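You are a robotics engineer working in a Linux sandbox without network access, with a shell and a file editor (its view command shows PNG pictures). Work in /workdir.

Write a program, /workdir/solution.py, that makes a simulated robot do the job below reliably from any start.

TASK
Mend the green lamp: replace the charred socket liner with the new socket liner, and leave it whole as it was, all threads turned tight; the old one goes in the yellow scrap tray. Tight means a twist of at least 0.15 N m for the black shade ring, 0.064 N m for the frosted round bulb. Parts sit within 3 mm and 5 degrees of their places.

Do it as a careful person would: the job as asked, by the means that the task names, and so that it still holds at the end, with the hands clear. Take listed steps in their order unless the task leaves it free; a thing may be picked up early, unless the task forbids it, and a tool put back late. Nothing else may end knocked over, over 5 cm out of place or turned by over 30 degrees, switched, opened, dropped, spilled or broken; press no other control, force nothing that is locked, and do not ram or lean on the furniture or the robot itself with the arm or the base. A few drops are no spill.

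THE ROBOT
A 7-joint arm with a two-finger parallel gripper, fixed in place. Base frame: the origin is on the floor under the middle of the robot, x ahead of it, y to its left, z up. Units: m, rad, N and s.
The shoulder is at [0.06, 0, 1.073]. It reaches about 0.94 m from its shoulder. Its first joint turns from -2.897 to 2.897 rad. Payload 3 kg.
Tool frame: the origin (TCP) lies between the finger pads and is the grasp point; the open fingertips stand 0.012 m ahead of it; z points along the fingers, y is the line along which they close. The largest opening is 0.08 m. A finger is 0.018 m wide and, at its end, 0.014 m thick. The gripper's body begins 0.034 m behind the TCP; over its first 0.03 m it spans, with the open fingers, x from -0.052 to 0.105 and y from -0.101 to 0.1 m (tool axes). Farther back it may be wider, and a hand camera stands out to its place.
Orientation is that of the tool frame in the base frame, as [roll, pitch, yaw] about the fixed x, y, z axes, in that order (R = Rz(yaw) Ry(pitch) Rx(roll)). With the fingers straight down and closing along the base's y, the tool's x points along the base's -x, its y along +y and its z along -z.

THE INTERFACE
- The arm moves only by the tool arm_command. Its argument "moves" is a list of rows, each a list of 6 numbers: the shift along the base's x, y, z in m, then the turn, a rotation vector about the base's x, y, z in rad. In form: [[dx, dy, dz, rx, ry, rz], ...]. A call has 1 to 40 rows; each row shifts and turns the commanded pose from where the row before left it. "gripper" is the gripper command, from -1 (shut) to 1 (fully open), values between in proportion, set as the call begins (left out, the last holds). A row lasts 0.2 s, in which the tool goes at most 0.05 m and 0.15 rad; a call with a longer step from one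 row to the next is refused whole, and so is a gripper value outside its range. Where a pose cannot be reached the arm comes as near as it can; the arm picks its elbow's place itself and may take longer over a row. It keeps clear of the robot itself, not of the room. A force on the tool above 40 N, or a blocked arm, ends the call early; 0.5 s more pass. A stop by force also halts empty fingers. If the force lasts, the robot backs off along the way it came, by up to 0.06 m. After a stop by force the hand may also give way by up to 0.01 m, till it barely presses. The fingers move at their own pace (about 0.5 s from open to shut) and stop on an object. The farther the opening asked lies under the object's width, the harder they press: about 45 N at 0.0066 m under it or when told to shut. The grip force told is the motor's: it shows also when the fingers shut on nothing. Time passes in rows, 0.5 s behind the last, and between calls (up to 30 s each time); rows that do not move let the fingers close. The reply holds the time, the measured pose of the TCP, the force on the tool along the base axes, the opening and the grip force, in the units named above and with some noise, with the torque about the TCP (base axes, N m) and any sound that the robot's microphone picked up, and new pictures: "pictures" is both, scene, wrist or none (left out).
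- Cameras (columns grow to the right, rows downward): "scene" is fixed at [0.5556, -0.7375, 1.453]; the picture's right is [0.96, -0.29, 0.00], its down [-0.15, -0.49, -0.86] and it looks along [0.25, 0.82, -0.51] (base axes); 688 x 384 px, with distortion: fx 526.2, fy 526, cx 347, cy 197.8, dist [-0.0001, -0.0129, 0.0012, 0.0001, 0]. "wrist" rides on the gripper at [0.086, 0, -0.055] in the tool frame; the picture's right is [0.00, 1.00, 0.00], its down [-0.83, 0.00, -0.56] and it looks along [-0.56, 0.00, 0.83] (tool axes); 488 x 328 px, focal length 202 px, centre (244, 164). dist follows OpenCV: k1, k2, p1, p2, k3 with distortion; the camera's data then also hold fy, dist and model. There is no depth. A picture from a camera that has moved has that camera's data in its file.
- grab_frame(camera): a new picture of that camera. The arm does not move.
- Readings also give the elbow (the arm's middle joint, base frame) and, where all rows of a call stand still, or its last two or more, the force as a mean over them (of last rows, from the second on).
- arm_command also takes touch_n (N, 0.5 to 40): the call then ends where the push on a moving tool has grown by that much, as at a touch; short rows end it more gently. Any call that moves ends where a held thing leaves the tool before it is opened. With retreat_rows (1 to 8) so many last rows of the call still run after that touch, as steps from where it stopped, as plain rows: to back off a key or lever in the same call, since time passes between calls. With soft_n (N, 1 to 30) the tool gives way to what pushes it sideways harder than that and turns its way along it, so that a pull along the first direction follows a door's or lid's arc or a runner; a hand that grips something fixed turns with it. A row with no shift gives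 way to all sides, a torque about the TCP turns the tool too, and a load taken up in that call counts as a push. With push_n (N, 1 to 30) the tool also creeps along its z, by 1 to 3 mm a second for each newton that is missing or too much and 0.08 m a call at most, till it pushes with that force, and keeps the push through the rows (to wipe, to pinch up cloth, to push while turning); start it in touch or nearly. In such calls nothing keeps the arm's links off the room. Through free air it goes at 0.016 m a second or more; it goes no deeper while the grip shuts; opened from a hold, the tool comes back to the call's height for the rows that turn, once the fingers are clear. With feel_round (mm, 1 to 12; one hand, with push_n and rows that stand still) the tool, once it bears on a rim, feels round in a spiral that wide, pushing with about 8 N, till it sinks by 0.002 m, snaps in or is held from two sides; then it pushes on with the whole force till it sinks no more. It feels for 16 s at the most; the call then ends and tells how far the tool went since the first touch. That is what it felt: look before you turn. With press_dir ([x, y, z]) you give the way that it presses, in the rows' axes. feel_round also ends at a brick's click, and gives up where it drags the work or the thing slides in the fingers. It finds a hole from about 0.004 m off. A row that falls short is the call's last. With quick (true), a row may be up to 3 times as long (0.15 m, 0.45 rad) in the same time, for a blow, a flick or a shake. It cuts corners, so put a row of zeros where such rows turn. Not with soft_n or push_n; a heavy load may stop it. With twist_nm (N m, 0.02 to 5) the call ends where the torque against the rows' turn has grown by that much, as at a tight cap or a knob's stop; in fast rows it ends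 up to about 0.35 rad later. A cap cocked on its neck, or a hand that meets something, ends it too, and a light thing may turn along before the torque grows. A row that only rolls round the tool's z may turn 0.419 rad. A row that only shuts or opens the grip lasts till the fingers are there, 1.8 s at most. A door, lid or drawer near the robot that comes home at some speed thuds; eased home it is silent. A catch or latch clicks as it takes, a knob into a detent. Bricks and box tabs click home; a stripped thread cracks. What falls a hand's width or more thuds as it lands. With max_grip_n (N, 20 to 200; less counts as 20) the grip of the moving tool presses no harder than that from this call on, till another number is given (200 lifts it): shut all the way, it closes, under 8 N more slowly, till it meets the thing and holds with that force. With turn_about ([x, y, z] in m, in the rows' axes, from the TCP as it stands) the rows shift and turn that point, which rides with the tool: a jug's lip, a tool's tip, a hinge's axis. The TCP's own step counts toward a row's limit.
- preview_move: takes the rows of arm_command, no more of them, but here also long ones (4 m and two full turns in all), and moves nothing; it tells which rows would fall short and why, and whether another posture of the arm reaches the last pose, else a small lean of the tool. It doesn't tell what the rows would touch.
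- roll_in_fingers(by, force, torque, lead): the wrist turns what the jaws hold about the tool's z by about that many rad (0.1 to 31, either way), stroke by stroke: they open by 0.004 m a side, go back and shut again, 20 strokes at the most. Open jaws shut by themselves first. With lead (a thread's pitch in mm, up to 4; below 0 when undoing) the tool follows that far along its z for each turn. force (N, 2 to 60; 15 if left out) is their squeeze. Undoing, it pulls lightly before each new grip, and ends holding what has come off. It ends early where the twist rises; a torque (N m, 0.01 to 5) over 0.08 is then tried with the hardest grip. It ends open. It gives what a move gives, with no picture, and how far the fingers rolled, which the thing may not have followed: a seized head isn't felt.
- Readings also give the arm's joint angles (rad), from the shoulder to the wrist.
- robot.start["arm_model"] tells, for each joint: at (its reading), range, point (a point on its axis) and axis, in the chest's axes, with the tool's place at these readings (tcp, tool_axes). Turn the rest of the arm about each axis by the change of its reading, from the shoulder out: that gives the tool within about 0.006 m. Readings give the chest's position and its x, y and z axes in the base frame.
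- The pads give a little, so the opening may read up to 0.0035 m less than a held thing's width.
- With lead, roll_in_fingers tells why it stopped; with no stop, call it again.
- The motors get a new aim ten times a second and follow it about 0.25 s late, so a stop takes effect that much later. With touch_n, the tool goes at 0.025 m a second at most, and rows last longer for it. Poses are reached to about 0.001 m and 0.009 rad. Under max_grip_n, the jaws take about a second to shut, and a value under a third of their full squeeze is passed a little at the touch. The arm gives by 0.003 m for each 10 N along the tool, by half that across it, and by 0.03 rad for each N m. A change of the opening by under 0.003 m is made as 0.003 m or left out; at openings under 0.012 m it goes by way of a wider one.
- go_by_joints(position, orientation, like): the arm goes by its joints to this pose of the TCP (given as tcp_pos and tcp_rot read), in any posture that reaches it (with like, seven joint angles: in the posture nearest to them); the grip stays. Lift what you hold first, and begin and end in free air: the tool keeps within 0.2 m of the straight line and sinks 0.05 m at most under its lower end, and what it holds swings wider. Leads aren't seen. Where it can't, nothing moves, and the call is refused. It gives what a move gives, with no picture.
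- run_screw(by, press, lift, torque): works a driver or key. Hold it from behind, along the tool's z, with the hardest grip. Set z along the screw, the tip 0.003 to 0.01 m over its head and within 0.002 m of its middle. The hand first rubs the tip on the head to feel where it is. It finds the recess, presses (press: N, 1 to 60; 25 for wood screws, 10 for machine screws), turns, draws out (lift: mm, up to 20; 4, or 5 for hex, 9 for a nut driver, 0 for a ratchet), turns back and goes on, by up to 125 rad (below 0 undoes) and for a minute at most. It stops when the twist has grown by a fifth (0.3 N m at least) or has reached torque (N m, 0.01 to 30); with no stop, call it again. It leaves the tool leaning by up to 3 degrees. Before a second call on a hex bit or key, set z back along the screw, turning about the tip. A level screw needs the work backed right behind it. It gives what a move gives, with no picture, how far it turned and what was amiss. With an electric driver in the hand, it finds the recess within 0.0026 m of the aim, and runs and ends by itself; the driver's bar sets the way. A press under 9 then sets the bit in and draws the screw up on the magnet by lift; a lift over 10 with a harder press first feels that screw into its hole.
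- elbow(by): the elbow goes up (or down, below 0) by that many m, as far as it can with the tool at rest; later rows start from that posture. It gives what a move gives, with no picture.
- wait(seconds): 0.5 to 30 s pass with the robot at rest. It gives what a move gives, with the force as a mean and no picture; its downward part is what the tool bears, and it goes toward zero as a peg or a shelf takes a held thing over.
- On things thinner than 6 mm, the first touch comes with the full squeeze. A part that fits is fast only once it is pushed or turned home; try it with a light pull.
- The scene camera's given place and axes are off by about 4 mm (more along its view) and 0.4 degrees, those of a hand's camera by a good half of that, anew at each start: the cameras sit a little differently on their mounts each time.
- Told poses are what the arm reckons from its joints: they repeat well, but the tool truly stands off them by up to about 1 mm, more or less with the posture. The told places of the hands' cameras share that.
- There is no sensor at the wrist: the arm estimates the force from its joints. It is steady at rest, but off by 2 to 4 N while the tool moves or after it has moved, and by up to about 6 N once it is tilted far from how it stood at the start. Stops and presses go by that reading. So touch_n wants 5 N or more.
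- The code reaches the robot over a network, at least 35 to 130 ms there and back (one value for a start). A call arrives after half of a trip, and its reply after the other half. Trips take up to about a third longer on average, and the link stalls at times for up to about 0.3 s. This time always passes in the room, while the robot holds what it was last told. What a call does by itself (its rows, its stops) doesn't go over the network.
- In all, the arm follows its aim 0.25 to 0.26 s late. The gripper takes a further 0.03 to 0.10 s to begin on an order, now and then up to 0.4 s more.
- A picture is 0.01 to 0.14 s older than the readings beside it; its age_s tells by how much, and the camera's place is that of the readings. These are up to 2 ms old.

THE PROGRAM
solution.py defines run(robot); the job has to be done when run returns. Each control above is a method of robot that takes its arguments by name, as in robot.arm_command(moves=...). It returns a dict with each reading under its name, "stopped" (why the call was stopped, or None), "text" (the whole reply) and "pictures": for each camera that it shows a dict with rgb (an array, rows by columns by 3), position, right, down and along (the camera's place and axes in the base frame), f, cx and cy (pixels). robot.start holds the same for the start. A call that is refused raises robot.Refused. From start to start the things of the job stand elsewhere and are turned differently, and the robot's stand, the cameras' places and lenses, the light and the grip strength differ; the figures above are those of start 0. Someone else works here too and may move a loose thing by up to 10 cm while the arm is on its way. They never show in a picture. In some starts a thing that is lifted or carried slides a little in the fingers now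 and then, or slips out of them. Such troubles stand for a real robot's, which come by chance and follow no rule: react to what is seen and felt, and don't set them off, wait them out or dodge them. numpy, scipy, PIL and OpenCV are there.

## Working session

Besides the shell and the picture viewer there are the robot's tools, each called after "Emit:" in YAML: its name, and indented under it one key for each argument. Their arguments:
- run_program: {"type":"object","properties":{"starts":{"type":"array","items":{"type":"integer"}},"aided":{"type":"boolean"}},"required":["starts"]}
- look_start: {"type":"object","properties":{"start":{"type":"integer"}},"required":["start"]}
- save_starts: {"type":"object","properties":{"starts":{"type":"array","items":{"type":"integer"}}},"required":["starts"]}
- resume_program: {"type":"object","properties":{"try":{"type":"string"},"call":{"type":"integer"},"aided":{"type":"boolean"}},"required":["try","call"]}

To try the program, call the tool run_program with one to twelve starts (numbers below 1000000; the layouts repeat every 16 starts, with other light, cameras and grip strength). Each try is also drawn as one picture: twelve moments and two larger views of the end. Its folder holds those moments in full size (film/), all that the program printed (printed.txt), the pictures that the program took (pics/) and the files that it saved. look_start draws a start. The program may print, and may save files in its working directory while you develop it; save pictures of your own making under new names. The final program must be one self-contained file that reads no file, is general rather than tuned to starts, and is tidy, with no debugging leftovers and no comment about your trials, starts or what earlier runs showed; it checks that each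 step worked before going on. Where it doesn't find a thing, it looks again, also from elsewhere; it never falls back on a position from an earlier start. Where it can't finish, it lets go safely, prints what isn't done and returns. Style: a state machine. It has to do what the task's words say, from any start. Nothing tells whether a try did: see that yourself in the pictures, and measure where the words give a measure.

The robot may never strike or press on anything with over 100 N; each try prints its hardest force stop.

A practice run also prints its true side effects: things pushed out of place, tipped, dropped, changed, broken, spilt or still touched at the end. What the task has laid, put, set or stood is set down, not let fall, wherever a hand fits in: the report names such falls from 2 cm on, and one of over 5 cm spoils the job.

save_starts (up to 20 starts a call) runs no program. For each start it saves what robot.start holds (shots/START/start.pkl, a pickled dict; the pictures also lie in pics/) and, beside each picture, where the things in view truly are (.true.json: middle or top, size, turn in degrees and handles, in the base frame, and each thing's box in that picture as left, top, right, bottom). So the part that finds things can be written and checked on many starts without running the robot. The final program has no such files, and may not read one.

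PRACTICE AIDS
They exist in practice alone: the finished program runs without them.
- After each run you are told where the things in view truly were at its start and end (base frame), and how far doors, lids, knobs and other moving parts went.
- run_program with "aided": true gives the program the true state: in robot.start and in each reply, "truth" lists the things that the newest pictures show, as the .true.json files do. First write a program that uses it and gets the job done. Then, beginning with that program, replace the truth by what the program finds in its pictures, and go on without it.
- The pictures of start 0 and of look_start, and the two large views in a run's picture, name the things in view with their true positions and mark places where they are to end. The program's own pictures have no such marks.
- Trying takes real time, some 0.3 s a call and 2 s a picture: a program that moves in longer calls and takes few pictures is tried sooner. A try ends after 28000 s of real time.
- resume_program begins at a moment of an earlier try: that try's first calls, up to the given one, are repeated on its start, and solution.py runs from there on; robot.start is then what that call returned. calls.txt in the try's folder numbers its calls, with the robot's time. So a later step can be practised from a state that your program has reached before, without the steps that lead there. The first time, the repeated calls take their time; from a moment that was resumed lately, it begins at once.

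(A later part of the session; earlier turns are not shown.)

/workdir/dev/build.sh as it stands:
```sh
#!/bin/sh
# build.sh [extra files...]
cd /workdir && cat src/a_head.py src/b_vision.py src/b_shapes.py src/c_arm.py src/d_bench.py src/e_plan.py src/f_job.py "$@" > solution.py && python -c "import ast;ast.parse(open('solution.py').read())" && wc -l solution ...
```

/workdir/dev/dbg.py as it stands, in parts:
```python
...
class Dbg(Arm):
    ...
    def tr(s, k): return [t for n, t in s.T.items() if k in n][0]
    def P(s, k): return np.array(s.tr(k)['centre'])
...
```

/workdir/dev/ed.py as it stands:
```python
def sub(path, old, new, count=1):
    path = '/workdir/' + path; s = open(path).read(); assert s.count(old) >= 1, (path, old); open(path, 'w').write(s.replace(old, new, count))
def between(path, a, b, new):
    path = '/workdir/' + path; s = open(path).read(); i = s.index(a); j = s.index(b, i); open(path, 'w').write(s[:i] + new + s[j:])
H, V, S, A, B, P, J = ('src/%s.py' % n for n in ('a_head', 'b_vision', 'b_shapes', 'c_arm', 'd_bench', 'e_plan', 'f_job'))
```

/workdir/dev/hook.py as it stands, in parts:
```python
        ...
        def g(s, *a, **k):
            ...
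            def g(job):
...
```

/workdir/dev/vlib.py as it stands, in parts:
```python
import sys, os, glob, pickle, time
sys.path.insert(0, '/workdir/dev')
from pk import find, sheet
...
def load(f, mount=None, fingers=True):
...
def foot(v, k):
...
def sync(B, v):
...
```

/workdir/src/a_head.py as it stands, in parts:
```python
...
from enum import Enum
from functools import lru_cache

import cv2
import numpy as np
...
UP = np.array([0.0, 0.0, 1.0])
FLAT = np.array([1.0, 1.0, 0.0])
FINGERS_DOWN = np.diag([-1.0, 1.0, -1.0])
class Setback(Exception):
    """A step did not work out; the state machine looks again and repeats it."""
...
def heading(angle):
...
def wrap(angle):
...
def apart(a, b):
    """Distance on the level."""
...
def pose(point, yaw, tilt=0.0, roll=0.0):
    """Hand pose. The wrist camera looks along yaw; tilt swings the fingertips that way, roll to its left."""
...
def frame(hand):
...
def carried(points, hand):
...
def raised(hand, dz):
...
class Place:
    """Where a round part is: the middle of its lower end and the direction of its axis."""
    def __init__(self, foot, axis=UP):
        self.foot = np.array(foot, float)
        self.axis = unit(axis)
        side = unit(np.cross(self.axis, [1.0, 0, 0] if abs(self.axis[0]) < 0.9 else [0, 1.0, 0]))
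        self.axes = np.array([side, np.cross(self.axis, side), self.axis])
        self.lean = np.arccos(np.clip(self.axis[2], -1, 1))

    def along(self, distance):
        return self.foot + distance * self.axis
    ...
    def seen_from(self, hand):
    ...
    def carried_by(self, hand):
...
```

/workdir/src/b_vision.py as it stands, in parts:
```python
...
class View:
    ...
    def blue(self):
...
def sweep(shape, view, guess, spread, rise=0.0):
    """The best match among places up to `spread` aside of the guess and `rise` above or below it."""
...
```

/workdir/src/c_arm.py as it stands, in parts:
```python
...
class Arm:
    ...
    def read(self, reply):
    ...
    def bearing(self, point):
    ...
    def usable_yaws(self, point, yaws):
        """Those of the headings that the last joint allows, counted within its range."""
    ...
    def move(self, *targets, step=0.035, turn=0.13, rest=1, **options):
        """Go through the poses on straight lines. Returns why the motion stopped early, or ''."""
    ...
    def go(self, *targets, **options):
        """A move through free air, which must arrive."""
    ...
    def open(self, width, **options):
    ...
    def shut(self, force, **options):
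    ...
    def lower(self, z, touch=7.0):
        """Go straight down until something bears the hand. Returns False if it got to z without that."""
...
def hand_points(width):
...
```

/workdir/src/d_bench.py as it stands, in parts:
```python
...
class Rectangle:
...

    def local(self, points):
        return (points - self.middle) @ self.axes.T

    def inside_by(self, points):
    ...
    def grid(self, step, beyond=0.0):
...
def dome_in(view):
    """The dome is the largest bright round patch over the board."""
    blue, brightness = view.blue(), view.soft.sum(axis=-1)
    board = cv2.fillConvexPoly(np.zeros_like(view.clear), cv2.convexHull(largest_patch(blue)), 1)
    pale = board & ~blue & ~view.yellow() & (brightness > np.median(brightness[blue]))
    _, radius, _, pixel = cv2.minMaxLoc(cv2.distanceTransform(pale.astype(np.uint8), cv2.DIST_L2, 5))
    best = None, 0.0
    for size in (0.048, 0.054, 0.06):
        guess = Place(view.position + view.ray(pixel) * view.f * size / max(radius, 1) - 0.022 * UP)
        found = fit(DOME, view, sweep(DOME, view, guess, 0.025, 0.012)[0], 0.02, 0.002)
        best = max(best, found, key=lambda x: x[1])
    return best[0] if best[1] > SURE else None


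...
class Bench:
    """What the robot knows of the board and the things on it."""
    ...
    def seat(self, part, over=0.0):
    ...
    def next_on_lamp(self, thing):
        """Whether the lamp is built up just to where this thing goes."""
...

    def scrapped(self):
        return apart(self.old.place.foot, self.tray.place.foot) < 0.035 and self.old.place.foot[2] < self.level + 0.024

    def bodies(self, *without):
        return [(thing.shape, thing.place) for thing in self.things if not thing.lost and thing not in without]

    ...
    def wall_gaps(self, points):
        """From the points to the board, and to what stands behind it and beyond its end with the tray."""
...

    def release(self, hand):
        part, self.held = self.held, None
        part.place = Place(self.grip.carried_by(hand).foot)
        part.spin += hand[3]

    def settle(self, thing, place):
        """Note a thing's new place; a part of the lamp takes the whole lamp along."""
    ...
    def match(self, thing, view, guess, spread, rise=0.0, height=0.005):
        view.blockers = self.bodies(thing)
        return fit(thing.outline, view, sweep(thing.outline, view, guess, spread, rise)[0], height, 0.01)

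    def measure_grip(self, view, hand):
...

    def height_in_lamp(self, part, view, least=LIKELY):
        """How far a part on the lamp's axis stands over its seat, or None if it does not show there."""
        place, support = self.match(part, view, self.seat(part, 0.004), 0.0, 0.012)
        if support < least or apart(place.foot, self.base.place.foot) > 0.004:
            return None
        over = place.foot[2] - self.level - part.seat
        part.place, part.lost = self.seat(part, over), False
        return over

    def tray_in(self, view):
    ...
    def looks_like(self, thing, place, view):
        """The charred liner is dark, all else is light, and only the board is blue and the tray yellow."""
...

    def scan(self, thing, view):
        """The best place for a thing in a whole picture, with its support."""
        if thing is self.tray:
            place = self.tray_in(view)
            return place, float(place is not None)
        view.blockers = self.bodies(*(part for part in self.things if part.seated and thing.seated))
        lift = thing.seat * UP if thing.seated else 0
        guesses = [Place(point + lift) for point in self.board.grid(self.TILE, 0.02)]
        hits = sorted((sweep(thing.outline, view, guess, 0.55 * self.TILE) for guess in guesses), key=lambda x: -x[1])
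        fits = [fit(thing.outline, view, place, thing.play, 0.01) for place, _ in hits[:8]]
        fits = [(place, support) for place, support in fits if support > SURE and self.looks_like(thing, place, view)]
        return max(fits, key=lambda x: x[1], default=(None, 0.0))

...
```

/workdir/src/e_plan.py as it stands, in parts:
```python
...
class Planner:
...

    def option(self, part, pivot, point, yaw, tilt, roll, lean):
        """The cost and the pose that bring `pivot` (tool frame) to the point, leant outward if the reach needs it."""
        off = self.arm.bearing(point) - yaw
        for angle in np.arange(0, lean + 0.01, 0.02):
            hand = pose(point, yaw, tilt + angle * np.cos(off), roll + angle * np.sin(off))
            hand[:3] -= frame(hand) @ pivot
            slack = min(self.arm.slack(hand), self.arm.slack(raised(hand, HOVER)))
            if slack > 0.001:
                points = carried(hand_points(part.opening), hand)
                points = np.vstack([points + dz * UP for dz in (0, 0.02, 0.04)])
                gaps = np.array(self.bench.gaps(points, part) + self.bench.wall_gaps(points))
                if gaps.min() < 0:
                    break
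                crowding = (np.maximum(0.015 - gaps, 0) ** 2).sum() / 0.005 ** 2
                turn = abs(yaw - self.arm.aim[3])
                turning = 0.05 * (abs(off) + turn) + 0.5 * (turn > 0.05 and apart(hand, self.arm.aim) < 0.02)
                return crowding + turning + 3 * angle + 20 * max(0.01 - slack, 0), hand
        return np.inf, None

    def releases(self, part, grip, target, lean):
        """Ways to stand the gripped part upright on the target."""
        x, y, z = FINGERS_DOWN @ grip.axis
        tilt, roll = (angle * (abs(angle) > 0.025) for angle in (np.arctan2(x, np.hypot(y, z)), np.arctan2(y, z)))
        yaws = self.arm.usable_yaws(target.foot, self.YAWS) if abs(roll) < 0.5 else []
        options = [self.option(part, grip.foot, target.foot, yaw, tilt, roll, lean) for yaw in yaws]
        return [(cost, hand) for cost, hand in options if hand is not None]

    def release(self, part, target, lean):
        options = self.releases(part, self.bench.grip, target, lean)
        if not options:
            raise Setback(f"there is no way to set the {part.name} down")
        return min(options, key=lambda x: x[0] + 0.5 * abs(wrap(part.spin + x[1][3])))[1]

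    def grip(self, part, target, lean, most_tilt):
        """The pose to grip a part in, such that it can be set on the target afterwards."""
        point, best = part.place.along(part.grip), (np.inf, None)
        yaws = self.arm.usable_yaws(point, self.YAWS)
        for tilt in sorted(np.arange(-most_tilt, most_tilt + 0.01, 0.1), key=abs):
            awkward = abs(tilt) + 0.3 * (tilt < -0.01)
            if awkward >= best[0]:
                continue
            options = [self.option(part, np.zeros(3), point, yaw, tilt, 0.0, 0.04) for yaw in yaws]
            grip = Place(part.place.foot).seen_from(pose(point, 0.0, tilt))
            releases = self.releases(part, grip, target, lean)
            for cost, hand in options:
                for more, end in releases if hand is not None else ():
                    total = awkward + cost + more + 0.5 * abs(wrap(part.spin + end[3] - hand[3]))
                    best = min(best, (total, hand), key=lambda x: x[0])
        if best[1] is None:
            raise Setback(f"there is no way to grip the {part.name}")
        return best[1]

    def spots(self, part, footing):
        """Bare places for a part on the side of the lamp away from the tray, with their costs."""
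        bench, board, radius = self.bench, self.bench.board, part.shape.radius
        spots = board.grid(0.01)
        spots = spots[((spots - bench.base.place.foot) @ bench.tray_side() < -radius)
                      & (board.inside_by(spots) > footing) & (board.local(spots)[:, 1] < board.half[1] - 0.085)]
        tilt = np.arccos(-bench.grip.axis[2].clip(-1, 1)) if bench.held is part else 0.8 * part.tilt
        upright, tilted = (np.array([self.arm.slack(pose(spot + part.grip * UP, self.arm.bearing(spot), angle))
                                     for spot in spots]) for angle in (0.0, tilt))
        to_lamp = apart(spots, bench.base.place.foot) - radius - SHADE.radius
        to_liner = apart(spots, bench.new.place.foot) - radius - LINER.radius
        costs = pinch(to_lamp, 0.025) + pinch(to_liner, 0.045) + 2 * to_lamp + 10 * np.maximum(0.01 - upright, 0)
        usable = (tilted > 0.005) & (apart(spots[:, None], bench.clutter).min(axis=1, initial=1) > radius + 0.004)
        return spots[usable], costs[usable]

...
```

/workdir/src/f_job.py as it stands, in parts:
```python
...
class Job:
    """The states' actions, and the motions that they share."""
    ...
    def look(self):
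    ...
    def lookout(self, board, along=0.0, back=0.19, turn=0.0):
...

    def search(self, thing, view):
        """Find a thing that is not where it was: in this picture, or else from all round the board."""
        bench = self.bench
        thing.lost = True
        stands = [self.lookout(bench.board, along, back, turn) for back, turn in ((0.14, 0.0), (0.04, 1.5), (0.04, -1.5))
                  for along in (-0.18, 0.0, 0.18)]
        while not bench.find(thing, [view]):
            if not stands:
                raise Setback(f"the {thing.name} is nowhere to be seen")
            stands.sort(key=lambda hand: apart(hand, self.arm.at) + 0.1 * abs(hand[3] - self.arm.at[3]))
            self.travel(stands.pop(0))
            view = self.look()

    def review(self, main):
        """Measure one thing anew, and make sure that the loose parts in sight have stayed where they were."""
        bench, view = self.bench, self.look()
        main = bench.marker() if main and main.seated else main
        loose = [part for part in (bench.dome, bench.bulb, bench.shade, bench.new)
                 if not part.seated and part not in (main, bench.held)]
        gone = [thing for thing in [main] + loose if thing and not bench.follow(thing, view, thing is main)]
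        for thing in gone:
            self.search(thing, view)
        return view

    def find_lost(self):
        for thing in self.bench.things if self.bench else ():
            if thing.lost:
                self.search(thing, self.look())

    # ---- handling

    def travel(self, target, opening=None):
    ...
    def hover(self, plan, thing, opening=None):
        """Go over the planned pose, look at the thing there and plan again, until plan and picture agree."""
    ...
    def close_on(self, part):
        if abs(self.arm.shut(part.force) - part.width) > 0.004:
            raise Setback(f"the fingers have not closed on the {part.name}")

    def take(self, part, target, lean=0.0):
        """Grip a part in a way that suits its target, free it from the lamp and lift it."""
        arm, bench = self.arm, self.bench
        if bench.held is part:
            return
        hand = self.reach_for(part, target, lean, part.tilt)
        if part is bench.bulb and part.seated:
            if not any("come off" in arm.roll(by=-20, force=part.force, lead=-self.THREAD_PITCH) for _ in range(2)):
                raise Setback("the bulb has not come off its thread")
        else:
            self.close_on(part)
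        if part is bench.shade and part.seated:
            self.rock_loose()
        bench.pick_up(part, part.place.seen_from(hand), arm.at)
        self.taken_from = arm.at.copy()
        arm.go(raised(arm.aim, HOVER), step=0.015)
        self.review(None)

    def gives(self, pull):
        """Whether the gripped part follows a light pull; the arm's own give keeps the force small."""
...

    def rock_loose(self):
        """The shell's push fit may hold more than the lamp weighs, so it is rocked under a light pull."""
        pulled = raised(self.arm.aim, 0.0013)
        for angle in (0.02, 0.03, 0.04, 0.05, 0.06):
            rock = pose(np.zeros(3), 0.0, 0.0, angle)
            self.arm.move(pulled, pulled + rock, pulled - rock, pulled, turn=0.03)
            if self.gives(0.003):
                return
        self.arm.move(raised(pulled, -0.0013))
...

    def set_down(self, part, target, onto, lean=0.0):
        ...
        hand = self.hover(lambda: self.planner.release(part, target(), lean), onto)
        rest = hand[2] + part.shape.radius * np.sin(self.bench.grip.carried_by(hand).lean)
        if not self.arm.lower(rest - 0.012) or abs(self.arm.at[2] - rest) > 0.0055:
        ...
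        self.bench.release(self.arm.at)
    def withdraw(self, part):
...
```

```bash
cd /workdir; cp -r src dev/src_bak1; cat > /tmp/e.py <<'EOF'
import sys; sys.path.insert(0,'/workdir/dev')
from ed import *
# --- geometry
sub(H, '''        self.lean = np.arccos(np.clip(self.axis[2], -1, 1))
''', '''        self.lean = np.arccos(np.clip(self.axis[2], -1, 1))
        self.lying = self.lean > 1.0
''')
sub(H, '''    def local(self, points):
        return (points - self.foot) @ self.axes.T
''', '''    def righted(self, pivot=0.0):
        """As it stands once it has been set straight about that point of its axis; what lies stays lying."""
        return self if self.lying else Place(self.along(pivot) - pivot * UP)

    def local(self, points):
        return (points - self.foot) @ self.axes.T
''')
# --- bench
sub(B, '''    blue, brightness = view.blue(), view.soft.sum(axis=-1)
''', '''    blue, brightness = view.blue(), view.soft.sum(axis=-1)
    if not blue.any():
        return None
''')
between(B, '    def scrapped(self):', '    def bodies(', '''    def scrapped(self):
        middle = self.old.place.along(LINER.height / 2)
        return apart(middle, self.tray.place.foot) < 0.045 and middle[2] < self.level + 0.031

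''')
sub(B, 'part.place = Place(self.grip.carried_by(hand).foot)', 'part.place = self.grip.carried_by(hand).righted()')
sub(B, '''        return fit(thing.outline, view, sweep(thing.outline, view, guess, spread, rise)[0], height, 0.01)
''', '''        place = sweep(thing.outline, view, guess, spread, rise)[0]
        return fit(thing.outline, view, place, height, 0.1 if guess.lean > 0.1 else 0.01)
''')
sub(B, 'def height_in_lamp(self, part, view, least=LIKELY):', 'def height_in_lamp(self, part, view):')
sub(B, 'if support < least or', 'if support < LIKELY or')
s = open('/workdir/' + B).read(); i = s.index('    def scan(self')
open('/workdir/' + B, 'w').write(s[:i] + '''    def best_of(self, thing, view, hits, height, least):
        """Fit the most promising hits. Returns the best place that has the thing's colour, with its support."""
        places = [place for place, _ in sorted(hits, key=lambda x: -x[1])[:8]]
        fits = [fit(thing.outline, view, place, height, 0.1 if place.lean > 0.1 else 0.01) for place in places]
        fits = [(place, support) for place, support in fits if support > least and self.looks_like(thing, place, view)]
        return max(fits, key=lambda x: x[1], default=(None, 0.0))

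    def scan(self, thing, view, stances):
        """The best place in a whole picture for a thing in one of these stances, with its support."""
        if thing is self.tray:
            place = self.tray_in(view)
            return place, float(place is not None)
        view.blockers = self.bodies(*(part for part in self.things if part.seated and thing.seated))
        hits = [sweep(thing.outline, view, Place(point + stance.foot, stance.axis), 0.55 * self.TILE)
                for point in self.board.grid(self.TILE, 0.02) for stance in stances]
        return self.best_of(thing, view, hits, thing.play, SURE)

    def toppled(self, thing):
        """The ways in which a thing may lie. A liner's ends are alike, so the nearer one counts as its top."""
        angles = self.board.yaw + np.pi * (0.5 + np.arange(16) / 8)
        if thing is self.bulb:
            return [Place(0.0053 * UP, heading(angle) + 0.325 * UP) for angle in angles]
        return [Place(LINER.radius * UP, heading(angle)) for angle in angles[:8]] if thing.shape is LINER else []

    def find(self, thing, views):
        """Look for a lost thing all over the board in these pictures, standing or else lying."""
        for stances in ([Place(thing.seat * UP if thing.seated else np.zeros(3))], self.toppled(thing)):
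            place, _ = max((self.scan(thing, view, stances) for view in views), key=lambda x: x[1])
            if place:
                self.settle(thing, place)
                return True
        return False

    def find_on_lamp(self, part, view):
        """Look from close by for a part that has fallen back into its seat, or is perched askew above it."""
        view.blockers = self.bodies(part)
        askew = [UP + 0.22 * heading(angle) for angle in np.arange(6) * np.pi / 3]
        for over, axes in ((0.004, [UP]), (0.02, askew)):
            hits = [sweep(part.shape, view, Place(self.seat(part, over).foot, axis), 0.004, 0.014) for axis in axes]
            place, support = self.best_of(part, view, hits, 0.01, 0.0)
            print(over, place and ((place.foot - self.seat(part).foot) * 1000).round(1), place and round(place.lean, 2), round(support, 2), end=' | ')
''')
EOF
python /tmp/e.py; cat > dev/v17.py <<'EOF'
from vlib import *
def bench_for(v):
    views = [load(f) for f in sorted(glob.glob('/workdir/runs/%s/0[1-7]_survey.pkl' % SRC[v.name.split('_')[-0].split('/')[0][-2:]]))]
    return views
def mk(run):
    views = [load(f) for f in sorted(glob.glob('/workdir/runs/%s/*_survey.pkl' % run))]
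    B = Bench(Place(foot(views[2], 'dome')), views); L = B.base.place.foot
    B.block.place = Place(L + 0.115 * U - 0.025 * V); B.tray.place = Place(L + 0.218 * U - 0.01 * V); return B
if __name__ == '__main__':
  for src, runs in (('039_start34', ['044_start34', '045_start34']), ('038_start40', ['043_start40'])):
    B = mk(src)
    for run in runs:
        for f in sorted(glob.glob('/workdir/runs/%s/*.pkl' % run)):
            v = load(f)
            if v.d['tag'] not in ('perched', 'charred', 'new', 'bare'): continue
            sync(B, v)
            for t in B.things: t.lost = False
            print(v.name, end=' ')
            for part in dict(perched=[B.old], charred=[B.old], new=[B.new], bare=[B.old, B.new])[v.d['tag']]:
                part.lost = True; t0 = time.time(); B.find_on_lamp(part, v)
            print('%.1fs' % (time.time() - t0))
EOF
python dev/v17.py
```

```text
start34/02_perched 0.004 None None 0.0 | 0.02 [ 0.5  1.3 -1.6] 0.16 0.38 | 0.8s
start34/03_perched 0.004 None None 0.0 | 0.02 None None 0.0 | 0.5s
start34/04_perched 0.004 [-0.1  1.4  4.3] 0.0 0.36 | 0.02 [-0.1  1.5  0.8] 0.06 0.51 | 0.6s
start34/05_perched 0.004 [2.3 0.5 7. ] 0.0 0.39 | 0.02 [ 0.3  0.9 -1.5] 0.22 0.49 | 0.6s
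start34/06_perched 0.004 None None 0.0 | 0.02 None None 0.0 | 0.5s
start34/08_charred 0.004 [-0.5  0.1  4.6] 0.0 0.31 | 0.02 [-0.2 -1.2  2.7] 0.12 0.51 | 0.6s
start34/09_charred 0.004 None None 0.0 | 0.02 None None 0.0 | 0.5s
start34/11_charred 0.004 None None 0.0 | 0.02 [-0.3  1.4  0.5] 0.05 0.54 | 0.7s
start34/12_charred 0.004 None None 0.0 | 0.02 None None 0.0 | 0.8s
start34/14_charred 0.004 [-0.3  1.3 -1.4] 0.0 0.47 | 0.02 [-0.3 -1.3  4.2] 0.08 0.45 | 0.6s
start34/15_charred 0.004 None None 0.0 | 0.02 [-2.8  3.3  5.7] 0.17 0.28 | 0.6s
start34/17_charred 0.004 [0.2 1.2 4.3] 0.01 0.36 | 0.02 [ 0.2 -0.5  3.8] 0.08 0.47 | 0.6s
start34/18_charred 0.004 [ 1.  -0.5  6.2] 0.0 0.37 | 0.02 [ 0.5 -0.1  0.9] 0.17 0.48 | 0.6s
start34/20_charred 0.004 [-0.6  1.4 -1.4] 0.0 0.51 | 0.02 [-0.3  0.1 -0.8] 0.2 0.44 | 0.5s
start34/21_charred 0.004 None None 0.0 | 0.02 [0.6 1.2 0.5] 0.18 0.37 | 0.6s
start34/23_charred 0.004 [ 0.6  0.8 -1. ] 0.0 0.48 | 0.02 [ 0.8 -1.1  2.3] 0.15 0.5 | 0.7s
start34/24_charred 0.004 [ 2.7 -0.7  7.7] 0.0 0.41 | 0.02 [1.2 0.1 0.7] 0.17 0.51 | 0.6s
start34/03_bare 0.004 None None 0.0 | 0.02 None None 0.0 | 0.004 [-2.9 -4.1  2.7] 0.0 0.33 | 0.02 [-4.4 -4.1  4.2] 0.21 0.43 | 0.7s
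start34/04_bare 0.004 None None 0.0 | 0.02 None None 0.0 | 0.004 None None 0.0 | 0.02 None None 0.0 | 0.6s
start34/05_bare 0.004 None None 0.0 | 0.02 None None 0.0 | 0.004 [ 5.5 -3.   6.6] 0.0 0.29 | 0.02 [ 4.2 -2.7 10.1] 0.28 0.3 | 0.6s
start34/07_new 0.004 [ 0.5 -0.6  2.1] 0.01 0.58 | 0.02 [ 0.4 -0.4  3. ] 0.04 0.64 | 0.7s
start34/08_new 0.004 [-0.1  0.7  0.8] 0.01 0.53 | 0.02 [-0.4  0.6  2.6] 0.04 0.66 | 0.6s
start34/10_new 0.004 [-0.  -1.1  1.2] 0.01 0.64 | 0.02 [-0.  -0.7  1.8] 0.03 0.65 | 0.6s
start34/11_new 0.004 [-0.6  0.   0.7] 0.01 0.68 | 0.02 [-0.8 -0.   2.3] 0.03 0.66 | 0.6s
start34/13_new 0.004 [-0.1 -0.3  2.1] 0.01 0.69 | 0.02 [-0.1 -0.3  3.5] 0.04 0.75 | 0.7s
start34/14_new 0.004 None None 0.0 | 0.02 [-1.1  0.7  2.6] 0.04 0.7 | 0.6s
start40/02_charred 0.004 None None 0.0 | 0.02 None None 0.0 | 0.6s
start40/03_charred 0.004 [-0.8  0.4 -1.5] 0.0 0.47 | 0.02 [-1.1 -1.5  1.9] 0.12 0.51 | 0.6s
start40/04_charred 0.004 [-0.9  0.6 -1.5] 0.0 0.47 | 0.02 [ 1.3  5.1 -0.1] 0.25 0.25 | 0.7s
start40/05_charred 0.004 None None 0.0 | 0.02 [-4.8  0.5 10.2] 0.09 0.39 | 0.6s
start40/06_charred 0.004 [-0.6  0.1  3.1] 0.0 0.37 | 0.02 None None 0.0 | 0.6s
start40/07_charred 0.004 [-1.   0.1 -2. ] 0.0 0.54 | 0.02 None None 0.0 | 0.6s
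start40/08_charred 0.004 [-0.6  1.3  2.7] 0.0 0.39 | 0.02 [-0.5  1.1 -0.4] 0.06 0.58 | 0.6s
start40/09_charred 0.004 [-1.5  0.9  4.3] 0.0 0.37 | 0.02 [-1.5  0.4  1.2] 0.11 0.43 | 0.6s
start40/10_charred 0.004 [-0.4 -0.  -1.8] 0.0 0.52 | 0.02 None None 0.0 | 0.6s
start40/11_charred 0.004 [-0.5  0.  -1.1] 0.0 0.52 | 0.02 [-0.8  0.   1.1] 0.05 0.61 | 0.6s
start40/12_charred 0.004 [-0.3  0.7 -1.7] 0.0 0.52 | 0.02 [-0.7  0.4  0.5] 0.05 0.57 | 0.6s
start40/13_charred 0.004 [-0.5  0.3 -1.1] 0.0 0.47 | 0.02 [-0.2 -0.7 -1.1] 0.21 0.49 | 0.6s
start40/14_charred 0.004 None None 0.0 | 0.02 None None 0.0 | 0.5s
start40/15_charred 0.004 [-1.5  0.5 -0.6] 0.0 0.56 | 0.02 [-2.1  1.   0.2] 0.16 0.5 | 0.6s
start40/16_charred 0.004 [-0.6  0.3 -1.5] 0.0 0.52 | 0.02 None None 0.0 | 0.5s
start40/17_charred 0.004 [-0.1  0.7  2.7] 0.0 0.41 | 0.02 [ 0.2  0.2 -2.4] 0.13 0.42 | 0.6s
start40/19_bare 0.004 None None 0.0 | 0.02 None None 0.0 | 0.004 None None 0.0 | 0.02 [-1.2 -4.8 -1. ] 0.19 0.42 | 0.5s
start40/20_bare 0.004 None None 0.0 | 0.02 None None 0.0 | 0.004 None None 0.0 | 0.02 [ 0.6 -5.3  3.5] 0.1 0.38 | 0.5s
start40/21_bare 0.004 None None 0.0 | 0.02 None None 0.0 | 0.004 None None 0.0 | 0.02 [-0.6 -4.3 -0.3] 0.21 0.36 | 0.5s
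start40/22_bare 0.004 None None 0.0 | 0.02 None None 0.0 | 0.004 None None 0.0 | 0.02 [-3.8 -5.3  5. ] 0.18 0.33 | 0.5s
```

```bash
cd /workdir; cat > /tmp/e.py <<'EOF'
import sys; sys.path.insert(0,'/workdir/dev')
from ed import *
sub(B, 'def height_in_lamp(self, part, view):', 'def height_in_lamp(self, part, view, least=LIKELY):')
sub(B, 'if support < LIKELY or apart(place.foot, self.base', 'if support < least or apart(place.foot, self.base')
sub(B, '''        place = sweep(thing.outline, view, guess, spread, rise)[0]
        return fit(thing.outline, view, place, height, 0.1 if guess.lean > 0.1 else 0.01)
''', '''        place = sweep(thing.outline, view, guess, spread, rise)[0]
        return fit(thing.outline, view, place, height, 0.1 if guess.lying else 0.01)
''')
s = open('/workdir/' + B).read(); i = s.index('    def best_of(self')
open('/workdir/' + B, 'w').write(s[:i] + '''    def scan(self, thing, view, stances):
        """The best place in a whole picture for a thing in one of these stances, with its support."""
        if thing is self.tray:
            place = self.tray_in(view)
            return place, float(place is not None)
        view.blockers = self.bodies(*(part for part in self.things if part.seated and thing.seated))
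        hits = [sweep(thing.outline, view, Place(point + stance.foot, stance.axis), 0.55 * self.TILE)
                for point in self.board.grid(self.TILE, 0.02) for stance in stances]
        places = [place for place, _ in sorted(hits, key=lambda x: -x[1])[:8]]
        fits = [fit(thing.outline, view, place, thing.play, 0.1 if place.lying else 0.01) for place in places]
        fits = [(place, support) for place, support in fits if support > SURE and self.looks_like(thing, place, view)]
        return max(fits, key=lambda x: x[1], default=(None, 0.0))

    def toppled(self, thing):
        """The ways in which a thing may lie. A liner's ends are alike, so the nearer one counts as its top."""
        angles = self.board.yaw + np.pi * (0.5 + np.arange(16) / 8)
        if thing is self.bulb:
            return [Place(0.0053 * UP, heading(angle) + 0.325 * UP) for angle in angles]
        return [Place(LINER.radius * UP, heading(angle)) for angle in angles[:8]] if thing.shape is LINER else []

    def find(self, thing, views):
        """Look for a lost thing in these pictures: back on the lamp, or standing or lying anywhere on the board."""
        if self.next_on_lamp(thing) and thing.shape is not LINER:
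            thing.seated = any(self.height_in_lamp(thing, view, SURE) is not None for view in views)
            if thing.seated:
                return True
        for stances in ([Place(thing.seat * UP if thing.seated else np.zeros(3))], self.toppled(thing)):
            place, _ = max((self.scan(thing, view, stances) for view in views), key=lambda x: x[1])
            if place:
                self.settle(thing, place)
                return True
        return False
''')
EOF
python /tmp/e.py; cat > dev/v18.py <<'EOF'
from v17 import *
for src, runs in (('039_start34', ['045_start34']), ('038_start40', ['043_start40'])):
    B = mk(src)
    for run in runs:
        for f in sorted(glob.glob('/workdir/runs/%s/*.pkl' % run)):
            v = load(f)
            if v.d['tag'] not in ('stand', 'lying', 'bare'): continue
            sync(B, v)
            for t in B.things: t.lost = False
            print(v.name, end=' ')
            for part, k in ((B.old, 'charred'), (B.new, 'new')):
                if tr(v, k)['tilt'] < 60: continue
                B.old.lost = B.new.lost = True; part.seated = False; t0 = time.time()
                p, s = B.scan(part, v, [Place(np.zeros(3))]); print(k, 'upright %.2f' % s, end=' ')
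                p, s = B.scan(part, v, B.toppled(part))
                print('lying %.2f' % s, p and ((p.along(0.0176) - tr(v, k)['centre']) * 1000).round(1), p and p.axis.round(2), '%.1fs |' % (time.time() - t0), end=' ')
            print()
EOF
python dev/v18.py
```

```text
start34/02_lying charred upright 0.00 lying 0.72 [-0.2 -0.3  1.5] [-0.92 -0.4   0.04] 7.7s | 
start34/03_bare charred upright 0.00 lying 0.76 [ 4.2  0.6 -2.1] [-0.92 -0.38  0.02] 8.7s | 
start34/04_bare charred upright 0.00 lying 0.78 [ 2.4  1.3 -2.1] [-0.92 -0.39  0.01] 8.6s | 
start34/05_bare charred upright 0.00 lying 0.00 None None 6.9s | 
start34/15_lying charred upright 0.00 lying 0.00 None None 7.5s | new upright 0.00 lying 0.83 [0.1 0.6 0.1] [ 0.16 -0.99 -0.  ] 7.5s | 
start34/16_stand charred upright 0.00 lying 0.73 [2.2 0.3 0. ] [-0.93 -0.36  0.01] 5.6s | new upright 0.00 lying 0.83 [ 0.9 -1.2  1.7] [ 0.15 -0.99  0.04] 5.9s | 
start34/17_stand charred upright 0.00 lying 0.00 None None 4.1s | new upright 0.00 lying 0.84 [-0.3  1.2 -0.2] [ 0.15 -0.99 -0.02] 3.7s | 
start34/18_stand charred upright 0.00 lying 0.85 [ 1.6 -1.4 -0.3] [-0.92 -0.4   0.  ] 3.0s | new upright 0.00 lying 0.93 [ 0.8 -1.7 -1. ] [ 0.14 -0.99  0.02] 2.9s | 
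start34/19_stand charred upright 0.00 lying 0.84 [ 1.8  0.5 -0. ] [-0.91 -0.42  0.02] 4.0s | new upright 0.00 lying 0.84 [ 0.7  0.9 -0.5] [ 0.15 -0.99  0.01] 3.7s | 
start34/20_stand charred upright 0.00 lying 0.95 [ 0.1  1.2 -1. ] [-0.92 -0.39  0.02] 3.0s | new upright 0.00 lying 0.79 [-1.   0.8  0.4] [ 0.16 -0.99 -0.02] 3.0s | 
start34/21_stand charred upright 0.00 lying 0.89 [ 0.7 -1.1 -0.9] [-0.92 -0.39  0.01] 4.0s | new upright 0.00 lying 0.00 None None 4.3s | 
start34/22_stand charred upright 0.00 lying 0.84 [ 1.3  1.1 -1.1] [-0.91 -0.4   0.01] 5.3s | new upright 0.00 lying 0.82 [ 0.9 -0.1 -0.2] [ 0.17 -0.99  0.02] 5.6s | 
start34/23_stand charred upright 0.00 lying 0.00 None None 4.9s | new upright 0.00 lying 0.71 [-2.2  1.6 -0.2] [ 0.16 -0.99 -0.03] 5.0s | 
start34/24_stand charred upright 0.00 lying 0.88 [ 0.1 -1.   0.6] [-0.92 -0.39  0.02] 3.5s | new upright 0.00 lying 0.00 None None 3.6s | 
start40/18_lying charred upright 0.00 lying 0.74 [-0.8  0.3 -0.2] [-0.67 -0.74  0.01] 7.9s | 
start40/19_bare charred upright 0.00 lying 0.76 [-1.   0.5 -0. ] [-0.69 -0.73  0.02] 7.2s | 
start40/20_bare charred upright 0.00 lying 0.65 [-0.5  1.   0.1] [-0.69 -0.72  0.04] 8.0s | 
start40/21_bare charred upright 0.00 lying 0.74 [-0.9  1.  -0.1] [-0.69 -0.72  0.03] 8.2s | 
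start40/22_bare charred upright 0.00 lying 0.78 [-1.6  0.5  0.7] [-0.7  -0.71  0.05] 8.3s | 
```

```bash
cd /workdir; nproc; cat > dev/v19.py <<'EOF'
from v17 import *
from multiprocessing import Pool
cv2.setNumThreads(1)
def job(a):
    run, f = a; B = mk(run); v = load(f); out = []
    try: sync(B, v)
    except Exception: return ''
    for part, k in ((B.old, 'charred'), (B.new, 'new'), (B.bulb, 'bulb')):
        for t in B.things: t.lost = t.place is None
        part.lost = True; was = part.seated; part.seated = False
        p, s = B.scan(part, v, B.toppled(part)); part.seated = was
        if p: out.append('%s %.2f at %s true %s' % (k, s, uv(p.along(0.017), B.base.place.foot).round(), uv(part.place.foot, B.base.place.foot).round()))
    return v.name + ' ' + ' | '.join(out)
if __name__ == '__main__':
    jobs = [(run, f) for run in ('038_start40', '038_start44', '039_start33', '039_start35') for f in sorted(glob.glob('/workdir/runs/%s/*.pkl' % run))[1::4][:14]]
    with Pool(os.cpu_count()) as P:
        for r in P.imap(job, jobs): print(r, flush=True)
EOF
OMP_NUM_THREADS=1 timeout 570 python dev/v19.py
```

```text
2
start40/02_survey new 0.66 at [113. -26.  14.] true [-132.  -93.  -11.]
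start40/06_survey new 0.66 at [117. -29.  12.] true [-132.  -93.  -11.]
start40/10_dome_off 
start40/14_bulb_out 
start40/18_shade_off 
start40/22_old_liner_out 
start40/26_new_liner_in 
start40/30_shade_on 
start40/34_bulb_in 
start40/38_dome_on 
start40/42_check new 0.84 at [113. -23.  15.] true [ 0.  0. 54.]
start44/02_survey 
start44/06_survey new 0.67 at [120. -28.  13.] true [-221.  -39.    0.]
start44/10_dome_off 
start44/14_bulb_out 
start44/18_shade_off 
start44/22_old_liner_out 
start44/26_new_liner_in 
start44/30_shade_on 
start44/34_bulb_in 
start44/38_dome_on 
start44/42_check charred 0.68 at [223.  -5.  12.] true [219.  -7.   4.] | new 0.76 at [113. -23.  15.] true [ 1. -1. 54.]
start33/02_survey new 0.69 at [110. -21.  14.] true [-141.   74.    0.]
start33/06_survey 
start33/10_dome_off 
start33/14_dome_off 
start33/18_bulb_out 
start33/22_bulb_out new 0.76 at [118. -15.  14.] true [-140.   81.    0.]
start33/26_bulb_out 
start33/30_shade_off new 0.69 at [123. -86.  14.] true [-139.   80.    0.]
start33/34_shade_off 
start33/38_old_liner_out bulb 0.72 at [-171.  -10.   11.] true [117. -18.   0.]
start33/42_old_liner_out bulb 0.81 at [-181.  -13.   11.] true [117. -18.   0.]
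```

```bash
cd /workdir; cat > /tmp/e.py <<'EOF'
import sys; sys.path.insert(0,'/workdir/dev')
from ed import *
between(B, '    def scan(self', '    def toppled', '''    def scan(self, thing, view, stances):
        """The best place in a whole picture for a thing in one of these stances, with its support."""
        if thing is self.tray:
            place = self.tray_in(view)
            return place, float(place is not None)
        with_it = [part for part in self.things if part.seated and thing.seated]
        view.blockers = self.bodies(*with_it)
        hits = [sweep(thing.outline, view, Place(point + stance.foot, stance.axis), 0.55 * self.TILE)
                for point in self.board.grid(self.TILE, 0.02) for stance in stances]
        best = None, 0.0
        for guess, _ in sorted(hits, key=lambda x: -x[1])[:8]:
            place, support = fit(thing.outline, view, guess, thing.play, 0.1 if guess.lying else 0.01)
            gaps = self.gaps(place.foot + thing.outline.points @ place.axes, self.tray, *with_it)
            if (support > max(best[1], SURE + 0.1 * guess.lying) and min(gaps, default=0) > -0.005
                    and self.looks_like(thing, place, view)):
                best = place, support
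        return best

''')
# --- planner
between(P, '    def option(', '    def release(', '''    def option(self, part, pivot, point, yaw, tilt, roll, lean):
        """The cost and the pose that bring `pivot` (tool frame) to the point, leant outward if the reach needs it."""
        off = self.arm.bearing(point) - yaw
        for angle in np.arange(0, lean + 0.01, 0.02):
            hand = pose(point, yaw, tilt + angle * np.cos(off), roll + angle * np.sin(off))
            hand[:3] -= frame(hand) @ pivot
            slack = min(self.arm.slack(hand), self.arm.slack(raised(hand, HOVER)))
            if slack > 0.001:
                points = carried(hand_points(part.opening), hand)
                points = np.vstack([points + dz * UP for dz in (0, 0.02, 0.04)])
                gaps = np.array(self.bench.gaps(points, part) + self.bench.wall_gaps(points))
                if gaps.min() < 0:
                    break
                crowding = (np.maximum(0.015 - gaps, 0) ** 2).sum() / 0.005 ** 2
                turn = abs(yaw - self.arm.aim[3])
                turning = 0.05 * (abs(off) + turn) + 0.5 * (turn > 0.05 and apart(hand, self.arm.aim) < 0.02)
                return crowding + turning + 3 * (angle + max(abs(tilt) - 0.7, 0)) + 20 * max(0.01 - slack, 0), hand
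        return np.inf, None

    def releases(self, part, grip, target, lean):
        """Ways to stand the gripped part upright on the target; the charred liner may be laid there as well."""
        x, y, z = FINGERS_DOWN @ grip.axis
        tilt, roll = (angle * (abs(angle) > 0.025) for angle in (np.arctan2(x, np.hypot(y, z)), np.arctan2(y, z)))
        pivot = grip.foot
        if part is self.bench.old and abs(tilt) > 0.9:
            pivot, tilt, roll = grip.along(LINER.height / 2) + [0, 0, LINER.radius], 0.0, 0.0
        yaws = self.arm.usable_yaws(target.foot, self.YAWS) if abs(roll) < 0.5 and abs(tilt) < 1.3 else []
        options = [self.option(part, pivot, target.foot, yaw, tilt, roll, lean) for yaw in yaws]
        return [(cost, hand) for cost, hand in options if hand is not None]

''')
between(P, '    def grip(', '    def spots(', '''    def grip(self, part, target, lean, most_tilt):
        """The pose to grip a part in, such that it can be set on the target afterwards."""
        place, best = part.place.righted(), (np.inf, None)
        point = place.along(part.grip) + 0.004 * UP * place.lying
        choices = [self.YAWS]
        if place.lying:
            choices, most_tilt = np.arctan2(place.axis[1], place.axis[0]) + np.array([[0], [np.pi]]), 0.7
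        for yaws, tilt in product(choices, sorted(np.arange(-most_tilt, most_tilt + 0.01, 0.1), key=abs)):
            awkward = abs(tilt) + 0.3 * (tilt < -0.01)
            if awkward >= best[0]:
                continue
            releases = self.releases(part, place.seen_from(pose(point, yaws[0], tilt)), target, lean)
            for yaw in self.arm.usable_yaws(point, yaws):
                cost, hand = self.option(part, np.zeros(3), point, yaw, tilt, 0.0, 0.04)
                for more, end in releases if hand is not None else ():
                    total = awkward + cost + more + 0.5 * abs(wrap(part.spin + end[3] - hand[3]))
                    best = min(best, (total, hand), key=lambda x: x[0])
        if best[1] is None:
            raise Setback(f"there is no way to grip the {part.name}")
        return best[1]

''')
sub(H, 'from functools import lru_cache\n', 'from functools import lru_cache\nfrom itertools import product\n')
sub(H, '''    def righted(self, pivot=0.0):
        """As it stands once it has been set straight about that point of its axis; what lies stays lying."""
        return self if self.lying else Place(self.along(pivot) - pivot * UP)
''', '''    def righted(self):
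        """As it comes to rest on the level: upright, unless it lies."""
        return self if self.lying else Place(self.foot)
''')
# --- job
between(J, '    def search(self', '    def review(', '''    def search(self, thing, view):
        """Find a thing that is not where it was: in this picture, or else from all round the board."""
        bench = self.bench
        if thing.shape is LINER and bench.next_on_lamp(thing) and apart(thing.place.foot, bench.base.place.foot) < 0.03:
            if self.feel_for(thing):
                return
            view = self.look()
        thing.lost = True
        stands = [self.lookout(bench.board, along, back, turn) for along in (-0.18, 0.0, 0.18)
                  for back, turn in ((0.14, 0.0), (0.04, 1.5), (0.04, -1.5))]
        while not bench.find(thing, [view]):
            if not stands:
                raise Setback(f"the {thing.name} is nowhere to be seen")
            stands.sort(key=lambda hand: apart(hand, self.arm.at) + 0.1 * abs(hand[3] - self.arm.at[3]))
            self.travel(stands.pop(0))
            view = self.look()

    def feel_for(self, liner):
        """A liner lost over the lamp shows badly there and may be perched askew: feel for it and slide it home."""
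        arm, bench = self.arm, self.bench
        liner.place, liner.seated, liner.lost = bench.seat(liner, 0.011), True, False
        hand = self.hover(lambda: self.planner.grip(liner, liner.place, 0.0, 0.1), bench.base, 0.05)
        arm.lower(hand[2])
        liner.seated = arm.shut(liner.force) > liner.width - 0.003
        if liner.seated:
            arm.lower(hand[2] - 0.03)
        liner.place = bench.seat(liner)
        self.withdraw(liner)
        return liner.seated

''')
sub(J, '''        if abs(self.arm.shut(part.force) - part.width) > 0.004:
''', '''        if abs(self.arm.shut(part.force) - part.width) > 0.004:
            part.lost = True
''')
sub(J, '''            if not any("come off" in arm.roll(by=-20, force=part.force, lead=-self.THREAD_PITCH) for _ in range(2)):
                raise Setback("the bulb has not come off its thread")
''', '''            self.unscrew(part)
''')
sub(J, '''    def rock_loose(self):''', '''    def unscrew(self, bulb):
        """A bulb at the very start of its thread would turn the lamp with it, so that one is lifted out."""
        arm = self.arm
        if bulb.place.foot[2] > self.bench.seat(bulb, 0.004).foot[2]:
            self.close_on(bulb)
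            if self.gives(0.004):
                return
            arm.move(raised(arm.aim, -0.004))
        if not any("come off" in arm.roll(by=-20, force=bulb.force, lead=-self.THREAD_PITCH) for _ in range(2)):
            raise Setback("the bulb has not come off its thread")

    def rock_loose(self):''')
sub(J, 'rest = hand[2] + part.shape.radius * np.sin(self.bench.grip.carried_by(hand).lean)', 'rest = hand[2] + part.shape.radius * abs(np.sin(2 * self.bench.grip.carried_by(hand).lean)) / 2')
EOF
python /tmp/e.py; grep -n "seated" src/*.py
```

```text
src/d_bench.py:14:        self.seated, self.lost = False, True
src/d_bench.py:109:            part.place, part.seated, part.lost = self.seat(part), True, False
src/d_bench.py:120:        return next(part for part in (self.dome, self.shade, self.base) if part.seated)
src/d_bench.py:125:        return thing in layers[sum(part.seated for part in self.things)]
src/d_bench.py:149:        part.seated = False
src/d_bench.py:160:        if not thing.seated:
src/d_bench.py:165:            if part.seated:
src/d_bench.py:205:            place, support = self.match(thing, view, thing.place, 0.012, height=0.002 if thing.seated else thing.play)
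src/d_bench.py:240:        with_it = [part for part in self.things if part.seated and thing.seated]
src/d_bench.py:263:            thing.seated = any(self.height_in_lamp(thing, view, SURE) is not None for view in views)
src/d_bench.py:264:            if thing.seated:
src/d_bench.py:266:        for stances in ([Place(thing.seat * UP if thing.seated else np.zeros(3))], self.toppled(thing)):
src/f_job.py:68:        liner.place, liner.seated, liner.lost = bench.seat(liner, 0.011), True, False
src/f_job.py:71:        liner.seated = arm.shut(liner.force) > liner.width - 0.003
src/f_job.py:72:        if liner.seated:
src/f_job.py:76:        return liner.seated
src/f_job.py:81:        main = bench.marker() if main and main.seated else main
src/f_job.py:83:                 if not part.seated and part not in (main, bench.held)]
src/f_job.py:106:            if thing is self.bench.bulb and thing.seated:
src/f_job.py:136:        if part is bench.bulb and part.seated:
src/f_job.py:140:        if part is bench.shade and part.seated:
src/f_job.py:206:        part.seated = True
src/f_job.py:295:        if bulb.seated:
src/f_job.py:300:            bulb.seated = True
```

```bash
cd /workdir; python - <<'EOF'
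import sys; sys.path.insert(0,'/workdir/dev')
from ed import *
sub(J, '''            part.lost = True
            raise Setback(f"the fingers have not closed''', '''            part.seated, part.lost = False, True
            raise Setback(f"the fingers have not closed''')
EOF
cat > dev/fault.py <<'EOF'

# ---- dev faults: emulated slips and moved things
import json
_F = json.load(open('/workdir/dev/faults.json')); _done = Counter()
def _truth(robot, key):
    r = robot.grab_frame(camera='wrist'); r2 = robot.grab_frame(camera='scene')
    ts = [t for t in (r.get('truth') or []) + (r2.get('truth') or []) if key in t['name'] and 'size' in t and 'centre' in t]
    return (np.array(ts[0]['centre']), ts[0]['tilt']) if ts else (None, None)
_pick = Bench.pick_up
def _pick_up(bench, part, grip, hand):
    _pick(bench, part, grip, hand)
    job, state = _S['job'], _S['state']; a = job.arm
    todo = _F.get('drops', {}).get(state, [])
    if _done[state] >= len(todo): return
    kind, *arg = todo[_done[state]]; _done[state] += 1
    key = {v: k for k, v in dict(dome='dome', bulb='bulb', shell='shade', charred='charred liner', new='new liner').items()}[part.name]
    rng = np.random.default_rng(int(abs(job.start[0]) * 1e5) + len(state) + _done[state]); h = a.aim.copy(); w = a.width; L = bench.base.place.foot
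    P0, _ = _truth(job.robot, key); op = (w + 0.008) / 0.04 - 1
    if kind == 'drop':
        dz = rng.uniform(*arg); off = rng.normal(0, 0.0005, 2)
        a.move(raised(h, dz / 2), raised(h, dz) + np.r_[off, 0, 0, 0, 0], step=0.015, rest=0)
        a.move(raised(h, dz + 0.02), step=0.015, gripper=op); a.move(raised(a.aim, 0.01), rest=8)
    elif kind == 'perch':
        a.go(raised(h, 0.055), step=0.015); g = job.planner.release(part, bench.seat(part), 0.0); job.travel(raised(g, 0.055))
        top = bench.seat(part, 0.034).foot; g2 = g.copy(); g2[4] += 0.27; g2[:3] = top - frame(g2) @ bench.grip.foot
        a.go(raised(g2, 0.01)); a.lower(g2[2] - 0.011, 5); a.move(a.aim, gripper=op); a.move(raised(a.aim, 0.04), rest=4)
    elif kind == 'topple':
        a.go(raised(h, 0.055), step=0.015); Q = L + arg[0] * _U + arg[1] * _V if arg else h[:3] * FLAT + L[2] * UP
        yaw = a.bearing(Q) + rng.uniform(-1, 1); job.travel(pose(Q + 0.15 * UP, yaw)); a.go(pose(Q + (0.095 if key != 'bulb' else 0.085) * UP, yaw, 0.9 if key != 'bulb' else 0.8))
        a.move(a.aim, gripper=op); a.move(pose(Q + 0.15 * UP, yaw), rest=12)
    P, tilt = _truth(job.robot, key); d = None if P is None else P - P0
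    msg = 'FAULT %s %s moved %s tilt %s' % (state, kind, d if d is None else np.round(d * 1000), tilt); print(msg); _S['say'](msg, '#%d' % _S['calls'])
    a.shut(part.force); job.taken_from = h
    raise Setback('emulated slip')
Bench.pick_up = _pick_up
_hover = Job.hover
def _hover2(job, plan, thing, opening=None):
    state = _S['state']; tag = '%s:%s' % (state, thing and thing.name)
    if tag in _F.get('moved', []) and not _done[tag]:
        _done[tag] += 1; rng = np.random.default_rng(int(abs(job.start[0]) * 1e5) + len(tag))
        d = heading(rng.uniform(0, 6.3)) * rng.uniform(0.02, 0.1); job.bench.settle(thing, Place((job.bench.base if thing.seated else thing).place.foot + d))
        print('MOVED', tag, d.round(3)); _S['say']('MOVED', tag, d.round(3))
    return _hover(job, plan, thing, opening)
Job.hover = _hover2
EOF
cat > dev/faults.json <<'EOF'
{"drops": {"bulb_out": [["drop", 0.03, 0.05]], "old_liner_out": [["perch"], ["topple", 0.1, 0.075]],
 "new_liner_in": [["perch"]], "bulb_in": [["topple", 0.12, 0.06]]}}
EOF
sh dev/build.sh dev/hook.py dev/fault.py
```

```text
1364 solution.py
```

Emit:
run_program:
  starts: [6]
  aided: true

```text
start 6: the program ran to its end; ended at 528 s after 265 calls; force stops 0; side effects: none; picture: runs/046_start6/film.png
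truly, at the start (base frame, m): new socket liner middle [0.516, 0.429, 0.768], turned 114.0 degrees; green enamel shade middle [0.601, 0.332, 0.831], turned -45.0 degrees; opal lamp dome middle [0.601, 0.332, 0.886], turned -45.0 degrees; brass socket shell middle [0.601, 0.332, 0.825], turned -45.0 degrees; yellow scrap tray top [0.748, 0.171, 0.755], turned 45.0 degrees
truly, at the end (base frame, m): green enamel shade middle [0.601, 0.332, 0.831], turned -59.0 degrees; opal lamp dome middle [0.512, 0.552, 0.798], turned -45.0 degrees; brass socket shell middle [0.601, 0.332, 0.825], turned -59.0 degrees; black shade ring middle [0.601, 0.332, 0.827], turned -63.0 degrees; frosted round bulb middle [0.704, 0.262, 0.789], turned 44.0 degrees; charred socket liner middle [0.747, 0.178, 0.769], turned -165.0 degrees; yellow scrap tray top [0.748, 0.171, 0.755], turned 45.0 degrees; yellow scrap tray middle [0.748, 0.171, 0.762], turned -45.0 degrees; brown lamp plug middle [0.746, 0.318, 0.758], turned 45.0 degrees; brown lamp cord middle [0.791, 0.3, 0.754]; green lamp base middle [0.601, 0.332, 0.795], turned -45.0 degrees; lamp repair board middle [0.647, 0.392, 0.754], turned -45.0 degrees
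FAULT bulb_out drop moved [ 1.  0. -6.] tilt 0
t=150 Trying to unscrew the bulb: emulated slip
t=154 bulb_out searched bulb: [0.6   0.332 0.895] -> [0.601 0.333 0.83 ] lean 0.00
FAULT old_liner_out perch moved [ 0. -3. 22.] tilt 12
t=233 Trying to put the charred liner in the scrap tray: emulated slip
t=250 old_liner_out searched charred liner: [0.602 0.332 0.87 ] -> [0.601 0.333 0.804] lean 0.00
FAULT old_liner_out topple moved [112. -54. -58.] tilt 90
t=273 Trying to put the charred liner in the scrap tray: emulated slip
t=288 old_liner_out searched charred liner: [0.725 0.316 0.878] -> [0.73  0.285 0.764] lean 1.58
FAULT new_liner_in perch moved [ 82. -93.  81.] tilt 19
t=357 Trying to fit the new liner: emulated slip
t=374 new_liner_in searched new liner: [0.601 0.333 0.874] -> [0.601 0.333 0.804] lean 0.00
t=392 Trying to put the shell back, with shade and ring: the arm does not reach its aim
FAULT bulb_in topple moved [39. 28.  0.] tilt 180
t=481 Trying to screw the bulb in tight: emulated slip
t=501 bulb_in searched bulb: [0.729 0.29  0.847] -> [0.669 0.298 0.756] lean 1.22
t=501 Trying to screw the bulb in tight: there is no way to grip the bulb
t=514 Trying to screw the bulb in tight: there is no way to grip the bulb
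t=517 Trying to screw the bulb in tight: there is no way to grip the bulb
t=520 Trying to screw the bulb in tight: there is no way to grip the bulb
t=523 Trying to screw the bulb in tight: there is no way to grip the bulb
Not done: screw the bulb in tight; put the dome back; check the lamp and the tray
t=528 calls 265 pics 43
```

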